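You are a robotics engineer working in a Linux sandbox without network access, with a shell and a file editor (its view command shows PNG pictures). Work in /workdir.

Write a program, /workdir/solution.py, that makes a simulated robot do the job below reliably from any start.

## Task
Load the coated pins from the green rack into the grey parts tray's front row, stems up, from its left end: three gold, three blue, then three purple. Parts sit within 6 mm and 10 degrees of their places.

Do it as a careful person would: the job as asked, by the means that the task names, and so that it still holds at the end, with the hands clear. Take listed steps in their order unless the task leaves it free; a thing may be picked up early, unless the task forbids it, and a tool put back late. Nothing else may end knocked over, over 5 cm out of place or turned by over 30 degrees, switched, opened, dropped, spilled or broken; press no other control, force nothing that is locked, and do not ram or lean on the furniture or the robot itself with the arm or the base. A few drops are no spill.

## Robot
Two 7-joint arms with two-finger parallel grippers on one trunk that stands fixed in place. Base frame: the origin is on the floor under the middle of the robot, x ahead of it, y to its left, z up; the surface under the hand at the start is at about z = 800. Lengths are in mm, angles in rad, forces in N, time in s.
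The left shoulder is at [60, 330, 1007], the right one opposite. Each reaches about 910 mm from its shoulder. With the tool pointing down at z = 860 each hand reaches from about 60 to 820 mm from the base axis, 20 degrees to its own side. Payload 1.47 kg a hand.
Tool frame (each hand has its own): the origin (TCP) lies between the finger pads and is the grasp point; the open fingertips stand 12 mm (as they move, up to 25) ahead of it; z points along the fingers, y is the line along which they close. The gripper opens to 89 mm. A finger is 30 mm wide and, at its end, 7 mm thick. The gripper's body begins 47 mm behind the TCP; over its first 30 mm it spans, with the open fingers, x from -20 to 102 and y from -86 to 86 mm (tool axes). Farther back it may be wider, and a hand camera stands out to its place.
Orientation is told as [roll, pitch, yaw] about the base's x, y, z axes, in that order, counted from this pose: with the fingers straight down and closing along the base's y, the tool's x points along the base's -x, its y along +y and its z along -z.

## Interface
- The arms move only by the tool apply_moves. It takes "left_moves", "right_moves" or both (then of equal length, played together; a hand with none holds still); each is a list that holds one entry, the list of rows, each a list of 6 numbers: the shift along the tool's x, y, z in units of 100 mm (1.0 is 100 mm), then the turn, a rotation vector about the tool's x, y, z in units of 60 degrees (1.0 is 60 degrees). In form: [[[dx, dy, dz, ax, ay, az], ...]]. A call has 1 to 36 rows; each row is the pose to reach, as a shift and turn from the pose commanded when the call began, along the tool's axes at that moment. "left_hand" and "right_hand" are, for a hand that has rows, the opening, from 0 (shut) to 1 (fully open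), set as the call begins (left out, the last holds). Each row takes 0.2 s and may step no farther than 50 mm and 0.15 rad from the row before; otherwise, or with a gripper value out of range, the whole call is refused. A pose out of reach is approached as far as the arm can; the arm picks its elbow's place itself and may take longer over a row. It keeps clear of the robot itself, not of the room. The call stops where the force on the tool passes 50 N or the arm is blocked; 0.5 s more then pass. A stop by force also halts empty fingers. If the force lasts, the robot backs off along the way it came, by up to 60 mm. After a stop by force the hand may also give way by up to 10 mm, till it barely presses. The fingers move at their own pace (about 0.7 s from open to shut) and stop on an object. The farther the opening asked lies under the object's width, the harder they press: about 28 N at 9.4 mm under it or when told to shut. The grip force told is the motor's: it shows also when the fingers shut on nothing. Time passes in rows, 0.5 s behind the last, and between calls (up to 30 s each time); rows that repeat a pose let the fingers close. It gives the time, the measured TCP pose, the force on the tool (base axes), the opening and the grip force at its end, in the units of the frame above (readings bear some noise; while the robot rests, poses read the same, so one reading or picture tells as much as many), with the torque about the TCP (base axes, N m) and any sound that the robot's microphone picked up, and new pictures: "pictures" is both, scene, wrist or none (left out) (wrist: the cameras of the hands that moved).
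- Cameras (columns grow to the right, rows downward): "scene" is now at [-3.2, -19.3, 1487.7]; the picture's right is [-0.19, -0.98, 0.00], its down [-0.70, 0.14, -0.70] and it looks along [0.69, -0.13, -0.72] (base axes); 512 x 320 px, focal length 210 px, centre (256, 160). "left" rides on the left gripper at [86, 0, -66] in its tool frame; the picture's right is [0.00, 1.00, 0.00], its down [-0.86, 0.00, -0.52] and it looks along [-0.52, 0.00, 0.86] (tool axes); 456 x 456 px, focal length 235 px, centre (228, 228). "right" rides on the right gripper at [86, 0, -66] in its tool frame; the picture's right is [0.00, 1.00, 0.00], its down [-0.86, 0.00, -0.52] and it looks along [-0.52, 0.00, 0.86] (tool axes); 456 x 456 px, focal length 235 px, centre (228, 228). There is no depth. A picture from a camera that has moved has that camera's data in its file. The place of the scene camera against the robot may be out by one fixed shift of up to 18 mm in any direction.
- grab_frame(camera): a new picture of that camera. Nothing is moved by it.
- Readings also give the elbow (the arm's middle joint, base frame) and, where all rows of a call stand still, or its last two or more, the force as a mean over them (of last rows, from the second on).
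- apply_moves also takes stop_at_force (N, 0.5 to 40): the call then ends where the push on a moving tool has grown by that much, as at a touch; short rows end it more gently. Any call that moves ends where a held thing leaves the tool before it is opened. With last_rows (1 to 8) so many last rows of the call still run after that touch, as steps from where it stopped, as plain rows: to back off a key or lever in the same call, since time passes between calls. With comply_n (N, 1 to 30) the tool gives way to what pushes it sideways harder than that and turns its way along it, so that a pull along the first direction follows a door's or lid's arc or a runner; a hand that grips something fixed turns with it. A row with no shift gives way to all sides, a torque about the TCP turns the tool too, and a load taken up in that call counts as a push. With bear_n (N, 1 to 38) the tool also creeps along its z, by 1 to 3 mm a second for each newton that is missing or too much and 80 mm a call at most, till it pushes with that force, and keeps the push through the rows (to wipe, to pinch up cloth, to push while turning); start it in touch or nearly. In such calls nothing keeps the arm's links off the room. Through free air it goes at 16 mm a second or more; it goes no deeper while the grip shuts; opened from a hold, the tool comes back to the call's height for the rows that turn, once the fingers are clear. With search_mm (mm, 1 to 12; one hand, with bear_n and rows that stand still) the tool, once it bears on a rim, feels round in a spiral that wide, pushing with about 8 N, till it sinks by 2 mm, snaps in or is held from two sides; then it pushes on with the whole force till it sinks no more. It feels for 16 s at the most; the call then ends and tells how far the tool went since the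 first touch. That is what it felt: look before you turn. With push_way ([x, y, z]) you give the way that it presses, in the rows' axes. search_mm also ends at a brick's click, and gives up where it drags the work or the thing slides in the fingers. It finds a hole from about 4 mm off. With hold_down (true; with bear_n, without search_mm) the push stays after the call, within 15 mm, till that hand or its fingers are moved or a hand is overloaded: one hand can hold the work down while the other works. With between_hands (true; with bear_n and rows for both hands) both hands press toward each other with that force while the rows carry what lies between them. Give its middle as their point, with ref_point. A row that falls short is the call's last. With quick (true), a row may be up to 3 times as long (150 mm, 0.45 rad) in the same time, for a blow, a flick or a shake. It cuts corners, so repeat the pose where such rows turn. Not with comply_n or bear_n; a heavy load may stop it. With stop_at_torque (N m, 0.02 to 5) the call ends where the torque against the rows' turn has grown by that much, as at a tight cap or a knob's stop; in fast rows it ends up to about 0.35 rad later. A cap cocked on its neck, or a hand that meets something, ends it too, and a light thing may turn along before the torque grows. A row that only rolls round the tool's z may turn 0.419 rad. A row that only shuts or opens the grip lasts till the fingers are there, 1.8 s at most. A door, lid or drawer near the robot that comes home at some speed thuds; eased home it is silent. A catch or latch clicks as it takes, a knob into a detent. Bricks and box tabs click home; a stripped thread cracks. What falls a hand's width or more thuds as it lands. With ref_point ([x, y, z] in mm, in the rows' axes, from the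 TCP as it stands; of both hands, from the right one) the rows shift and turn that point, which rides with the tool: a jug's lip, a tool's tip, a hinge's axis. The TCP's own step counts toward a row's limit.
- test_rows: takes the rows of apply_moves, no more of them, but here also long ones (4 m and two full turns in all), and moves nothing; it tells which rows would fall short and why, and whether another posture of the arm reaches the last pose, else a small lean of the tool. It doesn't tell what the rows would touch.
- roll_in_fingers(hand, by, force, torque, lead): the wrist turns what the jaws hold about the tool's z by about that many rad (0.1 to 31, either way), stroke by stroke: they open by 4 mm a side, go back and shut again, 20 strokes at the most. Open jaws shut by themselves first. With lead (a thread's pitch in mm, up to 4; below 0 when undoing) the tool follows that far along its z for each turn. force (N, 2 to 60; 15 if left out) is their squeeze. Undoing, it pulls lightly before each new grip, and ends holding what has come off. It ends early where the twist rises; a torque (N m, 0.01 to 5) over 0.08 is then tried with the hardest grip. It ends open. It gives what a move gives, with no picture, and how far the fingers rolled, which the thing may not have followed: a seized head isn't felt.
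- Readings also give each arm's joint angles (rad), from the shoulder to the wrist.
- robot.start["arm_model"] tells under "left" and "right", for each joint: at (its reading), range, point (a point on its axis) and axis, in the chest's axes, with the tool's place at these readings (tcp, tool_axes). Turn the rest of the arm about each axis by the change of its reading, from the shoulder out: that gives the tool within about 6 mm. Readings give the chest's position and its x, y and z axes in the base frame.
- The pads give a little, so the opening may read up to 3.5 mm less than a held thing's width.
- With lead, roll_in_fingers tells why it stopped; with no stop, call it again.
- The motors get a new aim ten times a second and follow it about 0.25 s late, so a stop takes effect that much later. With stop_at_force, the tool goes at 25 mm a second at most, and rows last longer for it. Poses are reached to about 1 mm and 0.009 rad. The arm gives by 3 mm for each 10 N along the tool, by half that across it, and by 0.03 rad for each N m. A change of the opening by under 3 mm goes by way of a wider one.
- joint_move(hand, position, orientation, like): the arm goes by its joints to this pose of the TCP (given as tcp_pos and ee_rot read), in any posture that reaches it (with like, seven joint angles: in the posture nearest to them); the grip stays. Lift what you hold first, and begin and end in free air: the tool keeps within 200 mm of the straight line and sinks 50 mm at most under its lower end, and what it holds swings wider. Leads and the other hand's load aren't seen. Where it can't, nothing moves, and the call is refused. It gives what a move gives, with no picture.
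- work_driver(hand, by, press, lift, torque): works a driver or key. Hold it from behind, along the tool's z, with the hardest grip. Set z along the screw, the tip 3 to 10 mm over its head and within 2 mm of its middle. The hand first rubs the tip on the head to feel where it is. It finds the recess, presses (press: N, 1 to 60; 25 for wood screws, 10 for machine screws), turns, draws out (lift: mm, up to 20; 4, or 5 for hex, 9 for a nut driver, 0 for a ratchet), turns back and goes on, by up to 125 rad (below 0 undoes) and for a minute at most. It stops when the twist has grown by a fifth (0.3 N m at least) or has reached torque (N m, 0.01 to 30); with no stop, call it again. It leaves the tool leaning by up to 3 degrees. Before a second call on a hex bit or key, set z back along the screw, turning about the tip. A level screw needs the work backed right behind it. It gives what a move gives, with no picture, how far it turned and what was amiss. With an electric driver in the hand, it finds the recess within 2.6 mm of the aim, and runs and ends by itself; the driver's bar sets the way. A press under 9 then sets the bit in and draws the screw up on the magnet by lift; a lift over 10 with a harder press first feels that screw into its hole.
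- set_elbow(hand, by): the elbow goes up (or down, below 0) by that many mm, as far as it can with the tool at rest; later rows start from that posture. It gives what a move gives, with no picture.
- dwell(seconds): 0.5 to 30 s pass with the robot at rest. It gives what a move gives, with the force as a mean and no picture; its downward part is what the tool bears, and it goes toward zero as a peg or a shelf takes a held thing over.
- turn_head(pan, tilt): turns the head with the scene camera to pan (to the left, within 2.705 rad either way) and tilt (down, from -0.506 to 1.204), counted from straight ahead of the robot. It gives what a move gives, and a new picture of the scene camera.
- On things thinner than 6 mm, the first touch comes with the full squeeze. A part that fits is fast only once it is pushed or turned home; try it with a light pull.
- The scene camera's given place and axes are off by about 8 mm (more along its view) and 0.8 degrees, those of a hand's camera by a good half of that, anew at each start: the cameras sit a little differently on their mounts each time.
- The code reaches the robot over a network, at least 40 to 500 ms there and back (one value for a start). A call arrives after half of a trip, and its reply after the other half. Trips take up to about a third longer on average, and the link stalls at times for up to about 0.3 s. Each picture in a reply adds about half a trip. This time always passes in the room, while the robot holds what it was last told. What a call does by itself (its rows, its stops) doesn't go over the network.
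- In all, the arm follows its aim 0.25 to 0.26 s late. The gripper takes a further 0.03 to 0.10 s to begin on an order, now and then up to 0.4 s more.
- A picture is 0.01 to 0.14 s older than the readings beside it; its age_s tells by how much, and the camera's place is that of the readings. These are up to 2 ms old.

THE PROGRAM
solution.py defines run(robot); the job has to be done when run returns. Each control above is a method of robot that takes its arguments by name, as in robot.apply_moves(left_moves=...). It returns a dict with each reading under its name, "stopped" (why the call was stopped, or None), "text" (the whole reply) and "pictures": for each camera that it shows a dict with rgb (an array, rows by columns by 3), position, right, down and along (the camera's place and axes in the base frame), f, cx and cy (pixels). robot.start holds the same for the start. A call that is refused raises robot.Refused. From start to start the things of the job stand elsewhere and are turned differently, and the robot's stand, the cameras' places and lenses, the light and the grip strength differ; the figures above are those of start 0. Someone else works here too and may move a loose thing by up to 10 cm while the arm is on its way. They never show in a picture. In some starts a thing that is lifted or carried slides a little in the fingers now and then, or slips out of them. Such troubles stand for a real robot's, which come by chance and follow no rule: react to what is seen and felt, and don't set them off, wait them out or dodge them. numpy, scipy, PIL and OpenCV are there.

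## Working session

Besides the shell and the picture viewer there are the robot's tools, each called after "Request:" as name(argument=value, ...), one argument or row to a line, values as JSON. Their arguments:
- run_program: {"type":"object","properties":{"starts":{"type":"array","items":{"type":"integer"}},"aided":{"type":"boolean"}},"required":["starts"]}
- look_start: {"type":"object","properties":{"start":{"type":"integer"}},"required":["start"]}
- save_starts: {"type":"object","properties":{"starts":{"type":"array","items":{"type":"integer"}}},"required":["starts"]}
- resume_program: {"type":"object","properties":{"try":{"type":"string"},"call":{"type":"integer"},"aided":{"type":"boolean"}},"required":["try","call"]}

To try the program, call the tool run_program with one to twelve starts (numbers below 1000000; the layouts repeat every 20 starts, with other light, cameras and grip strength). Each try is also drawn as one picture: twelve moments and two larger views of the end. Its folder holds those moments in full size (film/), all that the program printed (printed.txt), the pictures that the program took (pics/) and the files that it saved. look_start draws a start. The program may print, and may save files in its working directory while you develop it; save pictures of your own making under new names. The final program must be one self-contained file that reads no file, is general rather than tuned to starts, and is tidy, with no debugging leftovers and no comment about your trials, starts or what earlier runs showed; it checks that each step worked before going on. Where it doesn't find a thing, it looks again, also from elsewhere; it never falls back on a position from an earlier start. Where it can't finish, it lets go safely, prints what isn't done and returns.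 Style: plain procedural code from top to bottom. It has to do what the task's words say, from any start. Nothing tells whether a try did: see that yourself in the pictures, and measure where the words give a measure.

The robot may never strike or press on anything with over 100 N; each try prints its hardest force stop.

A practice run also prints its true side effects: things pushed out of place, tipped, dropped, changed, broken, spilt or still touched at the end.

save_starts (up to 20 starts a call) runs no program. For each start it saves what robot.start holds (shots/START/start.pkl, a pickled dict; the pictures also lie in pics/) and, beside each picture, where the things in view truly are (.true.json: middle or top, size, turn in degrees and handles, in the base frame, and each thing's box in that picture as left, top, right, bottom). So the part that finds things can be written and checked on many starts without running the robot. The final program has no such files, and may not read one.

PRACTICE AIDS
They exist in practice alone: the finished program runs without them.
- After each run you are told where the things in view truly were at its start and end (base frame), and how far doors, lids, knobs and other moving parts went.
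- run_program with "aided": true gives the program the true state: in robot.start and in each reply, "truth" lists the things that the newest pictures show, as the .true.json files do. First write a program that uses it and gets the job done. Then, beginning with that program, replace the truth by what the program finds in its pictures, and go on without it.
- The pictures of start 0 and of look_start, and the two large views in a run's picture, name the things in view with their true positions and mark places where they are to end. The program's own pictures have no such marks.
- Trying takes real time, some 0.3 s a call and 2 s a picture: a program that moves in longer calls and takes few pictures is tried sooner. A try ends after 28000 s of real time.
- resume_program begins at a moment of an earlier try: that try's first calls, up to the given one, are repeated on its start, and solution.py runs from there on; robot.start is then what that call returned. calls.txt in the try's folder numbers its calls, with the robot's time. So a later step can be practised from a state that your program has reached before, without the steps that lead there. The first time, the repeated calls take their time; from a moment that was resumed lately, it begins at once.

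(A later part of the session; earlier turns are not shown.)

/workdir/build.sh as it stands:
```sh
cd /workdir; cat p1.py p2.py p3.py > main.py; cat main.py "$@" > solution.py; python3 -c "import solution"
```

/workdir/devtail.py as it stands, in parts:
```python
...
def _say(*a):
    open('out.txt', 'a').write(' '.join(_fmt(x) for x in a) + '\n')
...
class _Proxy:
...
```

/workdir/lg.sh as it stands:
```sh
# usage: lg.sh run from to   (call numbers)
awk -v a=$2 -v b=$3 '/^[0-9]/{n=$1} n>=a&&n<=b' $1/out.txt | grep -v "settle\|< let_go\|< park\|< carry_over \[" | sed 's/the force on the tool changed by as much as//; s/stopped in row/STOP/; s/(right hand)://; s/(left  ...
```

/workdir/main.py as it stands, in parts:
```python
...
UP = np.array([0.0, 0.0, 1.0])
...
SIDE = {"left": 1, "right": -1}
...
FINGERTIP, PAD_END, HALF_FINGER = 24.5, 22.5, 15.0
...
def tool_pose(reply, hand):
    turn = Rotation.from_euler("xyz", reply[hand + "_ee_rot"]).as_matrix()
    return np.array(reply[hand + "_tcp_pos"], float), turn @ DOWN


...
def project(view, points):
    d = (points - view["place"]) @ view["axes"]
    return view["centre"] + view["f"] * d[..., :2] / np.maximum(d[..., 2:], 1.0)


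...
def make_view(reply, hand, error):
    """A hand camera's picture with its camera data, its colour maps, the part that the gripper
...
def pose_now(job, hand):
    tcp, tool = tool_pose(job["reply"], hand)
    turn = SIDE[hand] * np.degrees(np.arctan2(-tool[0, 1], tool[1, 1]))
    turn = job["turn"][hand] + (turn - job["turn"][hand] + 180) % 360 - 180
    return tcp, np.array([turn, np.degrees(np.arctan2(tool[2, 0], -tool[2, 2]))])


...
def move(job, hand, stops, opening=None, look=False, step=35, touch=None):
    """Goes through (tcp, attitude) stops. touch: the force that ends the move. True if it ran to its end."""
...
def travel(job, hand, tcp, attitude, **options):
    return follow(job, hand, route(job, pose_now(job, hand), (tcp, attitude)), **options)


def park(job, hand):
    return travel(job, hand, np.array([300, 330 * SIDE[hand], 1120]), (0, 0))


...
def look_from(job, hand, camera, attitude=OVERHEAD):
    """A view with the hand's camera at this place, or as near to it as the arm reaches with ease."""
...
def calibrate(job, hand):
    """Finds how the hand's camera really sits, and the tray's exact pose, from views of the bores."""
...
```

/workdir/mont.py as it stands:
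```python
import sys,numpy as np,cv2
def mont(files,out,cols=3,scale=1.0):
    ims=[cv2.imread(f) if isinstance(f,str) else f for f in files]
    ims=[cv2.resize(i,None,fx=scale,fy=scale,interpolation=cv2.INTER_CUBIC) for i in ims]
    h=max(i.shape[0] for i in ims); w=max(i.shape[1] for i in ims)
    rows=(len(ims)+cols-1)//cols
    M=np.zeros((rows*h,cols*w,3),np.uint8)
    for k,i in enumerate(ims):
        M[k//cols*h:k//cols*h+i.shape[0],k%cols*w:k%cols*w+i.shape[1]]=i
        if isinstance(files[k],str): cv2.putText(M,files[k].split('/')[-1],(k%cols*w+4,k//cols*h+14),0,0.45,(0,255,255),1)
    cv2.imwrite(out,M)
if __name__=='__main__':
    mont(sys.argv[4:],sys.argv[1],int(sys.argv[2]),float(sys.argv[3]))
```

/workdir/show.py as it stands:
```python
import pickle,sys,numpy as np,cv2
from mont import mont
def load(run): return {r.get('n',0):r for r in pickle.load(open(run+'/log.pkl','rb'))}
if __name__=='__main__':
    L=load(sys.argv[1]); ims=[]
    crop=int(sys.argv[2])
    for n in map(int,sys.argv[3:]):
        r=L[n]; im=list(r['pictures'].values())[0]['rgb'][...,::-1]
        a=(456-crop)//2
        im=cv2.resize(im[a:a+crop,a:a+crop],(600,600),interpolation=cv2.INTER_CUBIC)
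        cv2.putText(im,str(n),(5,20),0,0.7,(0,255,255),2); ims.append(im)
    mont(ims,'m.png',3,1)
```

```bash
cd /workdir && python3 sm.py 018
```

```text
018_start14 712 
   30 DROP at [660.4,162.1,920.2] 3 19 seatX33 g[637.3,237.1,830.7][59.5,80.4,-0.0]0.84 b[633.0,242.0,818.9][7.5,94.7,31.2]0.74 plan(56.82,l,None) lay53 putX53 g[413.3,65.7,805.5][100.0,0.1,-0.0]0.82 E 
   93 DROP at [614.5,-8.4,920.0] 12 19 seatX96 b[604.3,14.9,845.4][-38.2,92.4,0.0]0.90 plan(69.16,l,None) lay113 putX113 b[434.5,65.2,805.1][100.0,0.2,-0.0]0.80 plan(31.31,l,(0 5)) E putX134 nostray 
   160 DROP at [590.5,-57.5,922.1] 14 18 seatX163 nostray plan(20.38,l,(0 4)) w w w w w w w seatX222 lay226 putX226 b[405.2,4.6,805.5][100.0,0.9,-0.0]0.84 plan(24.42,l,(0 7)) E putX247 nostray plan(24.32,l,(0 6)) putX266 nostray plan(27.62,l,(0 6)) putX285 nostray plan(28.09,l,(0 6)) putX304 nostray plan(27.96,l,(0 6)) putX323 nostray plan(27.73,l,(0 6)) putX342 nostray plan(27.89,l,(0 6)) putX361 nostray plan(28.03,l,(0 6)) putX380 nostray plan(27.76,l,(0 6)) putX399 nostray plan(27.76,l,(0 6)) putX418 nostray plan(27.82,l,(0 6)) putX437 nostray plan(27.78,l,(0 6)) putX456 nostray plan(27.82,l,(0 6)) putX475 nostray plan(28.03,l,(0 6)) putX494 nostray plan(27.77,l,(0 6)) putX513 nostray plan(28.1,l,(0 6)) putX532 nostray plan(27.59,l,(0 6)) putX551 nostray plan(27.78,l,(0 6)) putX570 nostray plan(27.91,l,(0 6)) putX589 nostray plan(27.77,l,(0 6)) putX608 nostray plan(27.77,l,(0 6)) putX627 nostray plan(28.06,l,(0 6)) putX646 nostray plan(27.66,l,(0 6)) putX665 nostray plan(28.13,l,(0 6)) putX684 nostray plan(28.11,l,(0 6)) putX703 nostray
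018_start15 278 
   31 DROP at [627.0,-77.6,917.3] 12 19 seatX34 nostray 
   48 DROP at [599.2,-98.8,921.0] 10 17 seatX51 nostray 
   65 DROP at [595.1,-102.2,920.0] 5 17 seatX68 g[634.5,-121.0,844.8][91.0,-41.4,-0.0]0.82 plan(32.28,r,(0 3)) putX88 E p[662.5,38.3,838.5][-4.1,-3.7,99.9]0.73 p[627.9,38.3,838.4][-2.3,-4.9,99.9]0.71 NOPLAN126 E p[627.8,38.0,841.3][8.4,12.6,-98.9]0.72 push184 E E nostray NOPLAN228 E E p[695.5,37.7,843.3][23.8,12.7,-96.3]0.75 p[663.5,38.8,836.9][-4.8,-4.0,99.8]0.83 NOPLAN277
018_start16 184 
   31 DROP at [629.6,63.4,920.5] 10 20 seatX34 g[617.7,94.9,816.0][-47.1,79.8,37.6]0.87 clear42 
   48 DROP at [623.5,133.5,922.0] 2 10 seatX51 p[654.5,144.3,838.9][26.3,-26.8,92.7]0.71 g[617.2,94.6,815.0][-46.6,79.0,39.9]0.90 takeX94 p[656.1,146.1,829.1][95.7,29.1,-0.0]0.80 g[617.6,94.6,815.9][-47.0,80.0,37.3]0.90 plan(67.27,l,None) lay114 putX114 p[434.1,65.9,804.4][100.0,-0.0,-0.0]0.77 g[617.4,94.7,815.8][-46.9,80.1,37.2]0.89 E clear139 putX150 g[617.0,94.7,817.0][-47.0,79.6,38.1]0.89 NOPLAN161 g[617.3,94.8,816.1][-46.9,79.8,37.7]0.90 NOPLAN172 g[617.4,94.5,816.3][-46.9,80.2,37.0]0.88 NOPLAN183
018_start17 127 
   19 DROP at [576.5,-92.3,921.4] 16 19 seatX22 g[612.8,-87.7,844.3][99.7,8.0,-0.0]0.80 
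   49 DROP at [639.5,-15.8,917.2] 8 18 seatX52 g[609.8,2.8,804.9][-88.6,46.4,0.0]0.93 clear60 putX71 g[609.7,2.8,805.6][-88.5,46.5,0.0]0.91 clear82 putX93 g[609.5,2.7,806.5][-88.7,46.3,0.0]0.91 NOPLAN104 g[609.9,2.7,805.8][-88.8,46.1,0.0]0.91 NOPLAN115 g[609.7,2.7,805.9][-88.6,46.4,0.0]0.92 NOPLAN126
```

```bash
cd /workdir && for d in runs/00[6-9]_* runs/01[0137]_*; do [ -f $d/out.txt ] && grep -q "left the tool" $d/out.txt && { echo $d; grep -B3 "left the tool" $d/out.txt | grep -v "<" | tail -2 | cut -c1-130;  }; done; sh lg.sh runs/018_start15 86 128 420 | grep "<" | grep -v "survey_rack\|locate" | cut -c1-420 | head -8
```

```text
runs/007_start10
51 draw r [685.0, 71.0, 879.1] err [0.0, -0.2, 0.4] [1.7, -1.4, -2.6] F [0.2, 0.3, -0.3] op 12.1 28.4 el [221.9, -145.1, 1175.5]  
52 carry r [583.0, -204.2, 907.1] err [73.8, 189.2, 34.5] [5.7, -5.7, -1116.2] F [2.0, -1.9, 0.1] op 0.0 22.4 el [196.9, -243.9, 1
runs/010_start10
38 take r t 116.5 [654.8, 73.1, 879.9] F [0.3, 0.0, -1.0] op 12.0 28.3  
39 seat/carry_over r t 121.3 [579.3, -140.9, 939.2] F [0.3, 0.1, 0.4] op 0.0 22.5 stopped in row 19 (right hand): the held thing l
runs/010_start11
76 take l t 177.3 [596.5, 137.5, 873.2] F [-0.1, -1.0, -0.2] op 11.9 24.7  
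77 seat/carry_over l t 181.4 [615.4, -44.9, 962.9] F [-0.8, -0.7, 0.0] op 0.0 20.6 stopped in row 17 (left hand): the held thing l
runs/010_start8
94 put/seat r t 156.8 [535.0, -143.3, 896.5] F [-0.4, -0.3, -0.9] op 11.5 28.4  
95 put/lay_down r t 161.2 [361.8, -145.8, 888.7] F [-0.5, 0.4, 0.3] op 0.0 20.5 stopped in row 19 (right hand): the held thing lef
runs/010_start9
60 take l t 139.7 [682.2, 171.9, 873.3] F [-0.4, 0.5, 0.0] op 12.0 27.9  
61 seat/carry_over l t 144.7 [532.9, -32.5, 928.5] F [0.1, -1.2, -0.1] op 0.0 22.6 stopped in row 20 (left hand): the held thing l
runs/013_start29
86 take l t 297.0 [359.5, 5.2, 864.8] F [0.2, 0.3, 0.2] op 11.6 23.7  
87 seat/carry_over l t 299.9 [456.8, 6.8, 964.3] F [0.4, 0.3, -0.6] op 0.0 19.4 stopped in row 11 (left hand): the held thing left
runs/017_start8
30 take r t 98.9 [605.8, 20.6, 873.1] F [-0.3, 1.2, 0.2] op 11.9 27.2  
31 seat/carry_over r t 101.0 [597.0, -28.8, 964.7] F [0.7, -0.8, 0.3] op 0.0 22.2 stopped in row 8 (right hand): the held thing le
  < seat True
  < put (False 0.83)
  < survey g[580.0,-91.8,855.2]0.83 g[728.6,71.4,840.2]0.88 b[694.6,71.2,840.3]0.93 b[593.1,36.8,842.3]0.91 b[627.0,71.1,840.1]0.91 p[696.7,38.3,837.4]0.75 p[662.5,38.3,838.5][-4.1,-3.7,99.9]0.73 p[627.9,38.3,838.4][-2.3,-4.9,99.9]0.71
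  < survey g[728.6,71.4,840.2]0.88 b[694.6,71.2,840.3]0.93 b[593.1,36.8,842.3]0.91 b[627.0,71.1,840.1]0.91 p[696.7,38.3,837.4]0.75 p[662.5,38.3,838.5][-4.1,-3.7,99.9]0.73 p[627.9,38.3,838.4][-2.3,-4.9,99.9]0.71 g[579.9,-91.7,855.2]0.67 g[581.1,-152.5,855.7]0.89
  < search None
  < next_plan None
```

```bash
cd /workdir && sh lg.sh runs/018_start15 80 101 300 | grep -v "survey" | cut -c1-300; grep -c " test " runs/018_start15/out.txt;  python3 - <<'E'
from show import load
import numpy as np
L=load('runs/018_start15')
for n in (77,78,79,80,81,82,83,84,85,86,87,88,89,90,96):
    if n in L: print(n,L[n]['tag'][-12:],np.round(L[n]['right_joint angles'],1).tolist(),L[n]['right_elbow'])
E
```

```text
80 take r t 299.8 [637.0,-122.3,866.8] F [0.3,0.3,-0.3] op 11.6 21.0  
81 take r t 302.0 [637.5,-122.5,889.7] F [0.6,0.4,-0.4] op 11.6 21.8  
  < take (True {colour=gold width=12.0 foot=[-34.5,0.0,23.7] axis=[1.0,-0.0,-0.1]})
82 seat/carry_over r t 307.7 [560.5,-153.7,1069.8] F [0.4,0.3,-0.7] op 11.6 21.7  
83 seat/carry_over r t 309.8 [559.7,-153.2,919.7] F [-0.6,-0.1,-0.5] op 11.6 21.9  
84 put/seat r t 313.1 [561.4,-153.5,881.8] F [0.0,-0.1,0.4] op 11.6 21.7  
85 put/seat r t 317.2 [561.2,-153.2,860.8] F [-0.2,0.7,8.6] op 11.6 21.8  
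86 put/seat r t 318.6 [560.0,-153.4,861.1] F [1.2,1.4,2.1] op 11.6 22.5  
  < seat True
87 put/let_go r t 320.1 [559.7,-154.3,860.2] F [0.6,-1.2,-0.7] op 19.9 0.1  
88 put/let_go r t 322.3 [558.7,-154.8,908.2] F [-0.1,0.0,0.3] op 19.9 0.0  
  < put (False 0.83)
89 locate_tray r t 326.7 [550.9,-162.5,988.8] F [0.6,0.4,-1.1] op 19.9 0.0  
  < locate_tray (True [580.0,-91.8,839.7] 1.37)
96 ELBOW {hand=right by=211.5} (122.8 -67.3 1130.1) (525.2 -16.5 933.3) None
  < search None
101 test right hand would fall short: row 6,7 (row 6: joint 6 at its end (1 is at the shoulder); short by 3.0 mm and 0.07 rad; another posture of the arm reaches the last pose)
123
78 take [-0.2, 0.8, 0.9, 1.3, -0.5, 1.4, 1.0] [290.5, -342.8, 1196.4]
79 take [-0.2, 0.8, 0.8, 1.4, -0.5, 1.2, 1.1] [297.2, -351.3, 1184.6]
80 take [-0.2, 0.8, 0.8, 1.4, -0.5, 1.2, 1.1] [297.2, -351.3, 1184.6]
81 take [-0.2, 0.8, 0.8, 1.4, -0.5, 1.3, 1.1] [292.3, -346.3, 1191.3]
82 t/carry_over [-0.5, -0.4, 0.9, 2.4, -2.4, 0.5, 2.9] [6.9, -256.8, 1289.2]
83 t/carry_over [-0.4, 0.2, 1.0, 2.6, -2.6, 1.2, 2.8] [161.8, -326.6, 1285.2]
84 put/seat [-0.4, 0.4, 0.9, 2.6, -2.7, 1.4, 2.7] [210.2, -345.3, 1263.9]
85 put/seat [-0.3, 0.5, 0.8, 2.6, -2.7, 1.5, 2.7] [240.3, -350.4, 1244.3]
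86 put/seat [-0.3, 0.5, 0.8, 2.6, -2.7, 1.5, 2.7] [235.9, -350.5, 1243.6]
87 put/let_go [-0.3, 0.5, 0.8, 2.6, -2.7, 1.5, 2.7] [239.8, -349.7, 1246.6]
88 put/let_go [-0.4, 0.3, 0.9, 2.6, -2.6, 1.3, 2.7] [174.2, -335.5, 1281.9]
89 locate_tray [-1.7, -0.9, 1.5, 1.8, -2.1, -1.1, 2.7] [149.0, -124.0, 1202.6]
90 survey_rack [-2.0, -1.3, 1.1, 1.2, -1.6, -1.5, 3.1] [210.9, -84.6, 1094.3]
96 _rack/survey [-1.6, -1.2, 1.5, 1.6, -1.9, -1.1, 3.1] [122.8, -67.3, 1130.1]
```

```bash
cd /workdir && grep "< survey " runs/018_start15/out.txt | head -3 | sed 's/, /,/g' | cut -c1-330; python3 - <<'E'
from show import load
from main import *
from mont import mont
L=load('runs/018_start15'); ims=[]
for n in (11,91,92,93,96):
    r=L[n]; 
    if not r['pictures']: continue
    v=make_view(r,'right',np.zeros(6)); c=project(v,np.array([662.,45,840])).astype(int)
    a=np.clip(c-100,0,256); im=r['pictures']['right']['rgb'][...,::-1]
    print(n,r['tag'],r['right_tcp_pos'],r['right_ee_rot'],r['stopped'])
    if len(ims)<3: ims.append(cv2.resize(im[a[1]:a[1]+200,a[0]:a[0]+200],(500,500)))
mont(ims,'m.png',3,1)
E
```

```text
  < survey g[593.6,71.4,840.1]0.89 g[661.6,71.9,840.2]0.92 g[729.6,72.2,839.9]0.91 b[695.6,72.0,839.9]0.96 b[594.0,37.6,840.2]0.92 b[627.5,71.6,840.8]0.94 p[662.0,37.8,840.0]0.80 p[695.8,38.0,839.9]0.81 p[627.9,37.6,840.1]0.78 cpu 7.2
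  < survey g[580.0,-91.5,855.2]0.85 g[627.6,-76.2,871.6]0.92 g[729.9,72.1,839.5]0.91 b[695.8,71.9,839.8]0.95 b[627.6,71.4,840.9]0.95 b[594.1,37.4,840.3]0.91 p[696.1,37.8,839.9]0.81 p[662.1,37.6,840.0]0.80 p[628.1,37.5,840.0]0.77 cpu 6.6
  < survey g[729.9,72.1,839.5]0.91 b[695.8,71.9,839.8]0.95 b[627.6,71.4,840.9]0.95 b[594.1,37.4,840.3]0.91 p[696.1,37.8,839.9]0.81 p[662.1,37.6,840.0]0.80 p[628.1,37.5,840.0]0.77 g[580.0,-91.5,855.1]0.80 g[626.8,-75.4,872.3]0.90 cpu 4.4
11 survey_rack/survey [585.6, 54.5, 939.5] [-0.002, 0.525, 3.14] NoneTraceback (most recent call last):
  File "<stdin>", line 8, in <module>
  File "/workdir/main.py", line 151, in make_view
    tcp, tool = tool_pose(reply, hand)
                ~~~~~~~~~^^^^^^^^^^^^^
  File "/workdir/main.py", line 87, in tool_pose
    turn = Rotation.from_euler("xyz", reply[hand + "_ee_rot"]).as_matrix()
                                      ~~~~~^^^^^^^^^^^^^^^^^^
KeyError: 'right_ee_rot'
```

View /workdir/m.png

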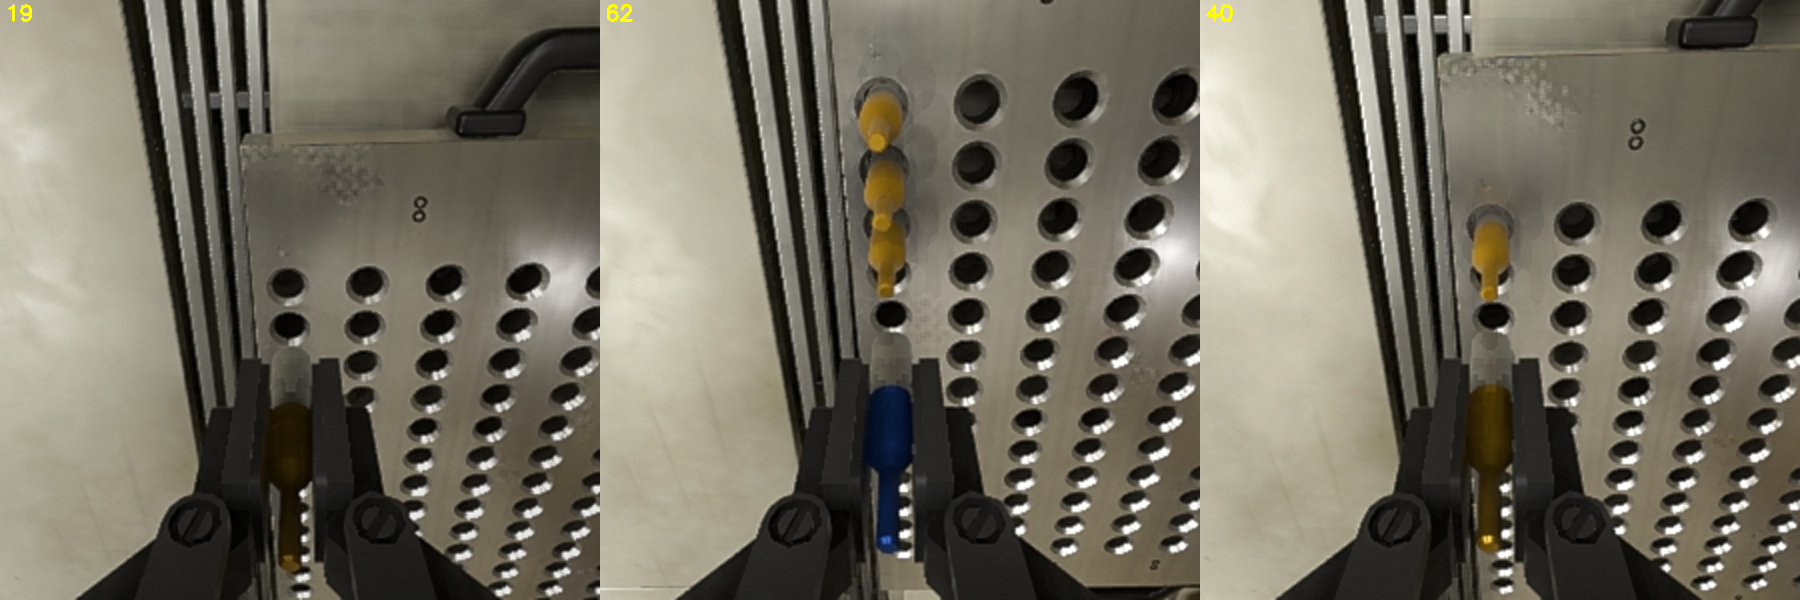

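```bash
cd /workdir && python3 -c "
import json
for t in json.load(open('shots/2/pics/000_scene.true.json'))['things']:
    if 'coated' not in t['name'] and 'steel' not in t['name']: print(t)
"; cat > exptail.py <<'E'

def run(robot):
    robot=_Proxy(robot)
    job = dict(robot=robot, reply=robot.start, hand="right", turn=dict(left=0.0, right=0.0), error={},
               aim={hand: tool_pose(robot.start, hand) for hand in SIDE},
               tray=np.array([580.8,-91.6,840,np.radians(1)]), tray_seen=False,
               racks=[], pins=[], held=None, spot=None, failed=[])
    for h in SIDE: park(job,h)
    hand='right'
    calibrate(job,hand)
    look_from(job,hand,np.array([690.,0,1010]),(180,25)); look_from(job,hand,np.array([620.,20,1000]),(180,5)); look_from(job,hand,np.array([690.,70,1000]),(90,0))
    _say('X err',job['error'])
    for x,y in ((708,-6),(708,-28),(640,-28)):
        travel(job,hand,np.array([x,y,900.]),(180,0),opening=0)
        move(job,hand,[(np.array([x,y,828.]),(180,0))],step=2,touch=2)
        _say('X top',x,y,pose_now(job,hand)[0]-FINGERTIP*UP,job['reply']['stopped'] is not None)
    for turn,op in ((90,0),(90,20),(0,0)):
        x=185
        travel(job,hand,np.array([x,-150,860.]),(turn,0),opening=op)
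        for d in ((4,12,20,26,32,38,44,50,55,60,65) if turn else (4,20,40,55,65)):
            if d==4: x=185
            z=800+FINGERTIP-d
            move(job,hand,[(np.array([x,-150,pose_now(job,hand)[0][2]]),(turn,0)),(np.array([x,-150,z]),(turn,0))],step=4,touch=5)
            move(job,hand,[(np.array([x+45,-150,z]),(turn,0))],step=1.5,touch=2)
            p=pose_now(job,hand)[0]; _say('X side',turn,op,d,p,round(800+FINGERTIP-p[2],1),np.array(job['reply']['right_wrist_force']))
            x=p[0]-14
        move(job,hand,[(np.array([x,-150,z]),(turn,0))])
    park(job,hand)
    pickle.dump([robot.start] + _LOG, open('log.pkl', 'wb'))
E
sh build.sh devtail.py exptail.py
```

```text
{'name': 'parts tray', 'centre': [710.0, -206.0, 820.0], 'size': [422.0, 283.0, 40.0], 'yaw': -89.0, 'tilt': 0, 'foot_top_z': [800.0, 840.0], 'handles': [[707.0, -8.0, 828.0], [713.0, -404.0, 828.0]], 'box': [220, 125, 326, 182]}
{'name': 'pin rack', 'centre': [665.0, 170.0, 812.0], 'size': [125.0, 75.0, 25.0], 'yaw': -90.0, 'tilt': 0, 'foot_top_z': [800.0, 825.0], 'box': [157, 158, 194, 180]}
```

Request:
run_program(
  starts=[2],
  aided=true,
)

```text
start 2: the program ran to its end; ended at 205 s after 78 calls; force stops 1, the hardest at 50 N; side effects: none; picture: runs/019_start2/film.png
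truly, at the start (base frame, mm): coated pin middle [662.0, 71.0, 840.0], turned -90.0 degrees; coated pin middle [594.0, 71.0, 840.0], turned -90.0 degrees; coated pin middle [730.0, 71.0, 840.0], turned -90.0 degrees; coated pin middle [628.0, 71.0, 840.0], turned -90.0 degrees; coated pin middle [696.0, 71.0, 840.0], turned -90.0 degrees; coated pin middle [594.0, 37.0, 840.0], turned -90.0 degrees; coated pin middle [628.0, 37.0, 840.0], turned -90.0 degrees; coated pin middle [696.0, 37.0, 840.0], turned -90.0 degrees; coated pin middle [662.0, 37.0, 840.0], turned -90.0 degrees; parts tray middle [710.0, -206.0, 820.0], turned -89.0 degrees; steel pin middle [773.0, -170.0, 855.0], turned 115.0 degrees; steel pin middle [773.0, -149.0, 855.0], turned 78.0 degrees; steel pin middle [773.0, -190.0, 855.0], turned 152.0 degrees; steel pin middle [772.0, -129.0, 855.0], turned 41.0 degrees; steel pin middle [774.0, -210.0, 855.0], turned -171.0 degrees; pin rack middle [665.0, 170.0, 812.0], turned -90.0 degrees
truly, at the end (base frame, mm): coated pin middle [662.0, 71.0, 840.0], turned -90.0 degrees; coated pin middle [594.0, 71.0, 840.0], turned -90.0 degrees; coated pin middle [730.0, 71.0, 840.0], turned -90.0 degrees; coated pin middle [628.0, 71.0, 840.0], turned -90.0 degrees; coated pin middle [696.0, 71.0, 840.0], turned -90.0 degrees; coated pin middle [594.0, 37.0, 840.0], turned -90.0 degrees; coated pin middle [628.0, 37.0, 840.0], turned -90.0 degrees; coated pin middle [696.0, 37.0, 840.0], turned -90.0 degrees; coated pin middle [662.0, 37.0, 840.0], turned -90.0 degrees
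```

```bash
cd /workdir && grep "^X" runs/019_start2/out.txt | sed 's/, /,/g'; rm m.png; python3 show.py runs/019_start2 456 8 9 10
```

```text
X err {right=[-3.8,5.6,-2.0,-5.9,5.3,-5.7]}
X top 708 -6 [701.6,-8.8,835.9] True
X top 708 -28 [702.6,-15.0,835.9] True
X top 640 -28 [677.5,-20.7,836.8] True
X side 90 0 4 [213.1,-149.0,820.8] 3.7 [-0.8,0.5,-0.2]
X side 90 0 12 [206.9,-150.1,812.9] 11.6 [-0.4,0.4,0.4]
X side 90 0 20 [206.9,-149.5,804.1] 20.4 [-0.1,-0.3,0.3]
X side 90 0 26 [206.9,-150.8,798.8] 25.7 [-0.2,0.9,-0.3]
X side 90 0 32 [206.8,-150.5,792.5] 32.0 [-1.0,0.2,1.0]
X side 90 0 38 [206.7,-149.0,786.5] 38.0 [1.0,0.0,-0.4]
X side 90 0 44 [203.5,-150.5,780.9] 43.6 [-0.8,-1.0,-1.2]
X side 90 0 50 [197.0,-149.2,774.3] 50.2 [-0.2,-0.5,-0.6]
X side 90 0 55 [193.3,-149.7,770.0] 54.5 [0.0,-0.1,-0.2]
X side 90 0 60 [181.2,-150.8,766.9] 57.6 [-0.4,0.0,0.5]
X side 90 0 65 [178.8,-150.0,766.0] 58.5 [-0.1,-1.1,0.0]
X side 90 20 4 [202.2,-150.2,817.9] 6.6 [-1.2,-1.0,0.9]
X side 90 20 12 [196.0,-149.5,813.2] 11.3 [-1.8,0.2,1.0]
X side 90 20 20 [195.7,-150.1,804.9] 19.6 [-0.9,0.2,0.4]
X side 90 20 26 [195.8,-150.7,798.4] 26.1 [-1.2,0.6,0.7]
X side 90 20 32 [195.8,-149.7,792.6] 31.9 [-1.0,0.5,0.4]
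X side 90 20 38 [195.7,-150.5,786.6] 37.9 [0.0,0.5,0.7]
X side 90 20 44 [191.8,-149.5,781.1] 43.4 [-0.8,0.7,0.9]
X side 90 20 50 [184.2,-150.1,773.1] 51.4 [-0.5,0.4,0.4]
X side 90 20 55 [181.5,-150.1,770.6] 53.9 [-0.9,0.0,0.7]
X side 90 20 60 [167.1,-149.6,769.5] 55.0 [0.7,-0.2,0.0]
X side 90 20 65 [167.1,-149.6,769.5] 55.0 [-0.2,0.3,-0.1]
X side 0 0 4 [204.9,-149.4,819.4] 5.1 [-0.5,0.6,-0.3]
X side 0 0 20 [205.0,-150.4,805.3] 19.2 [0.4,0.3,0.0]
X side 0 0 40 [204.1,-150.5,784.0] 40.5 [0.0,0.6,0.0]
X side 0 0 55 [204.1,-149.9,769.7] 54.8 [-0.6,-0.3,-0.5]
X side 0 0 65 [204.0,-149.9,759.4] 65.1 [-0.5,-0.2,0.1]
```

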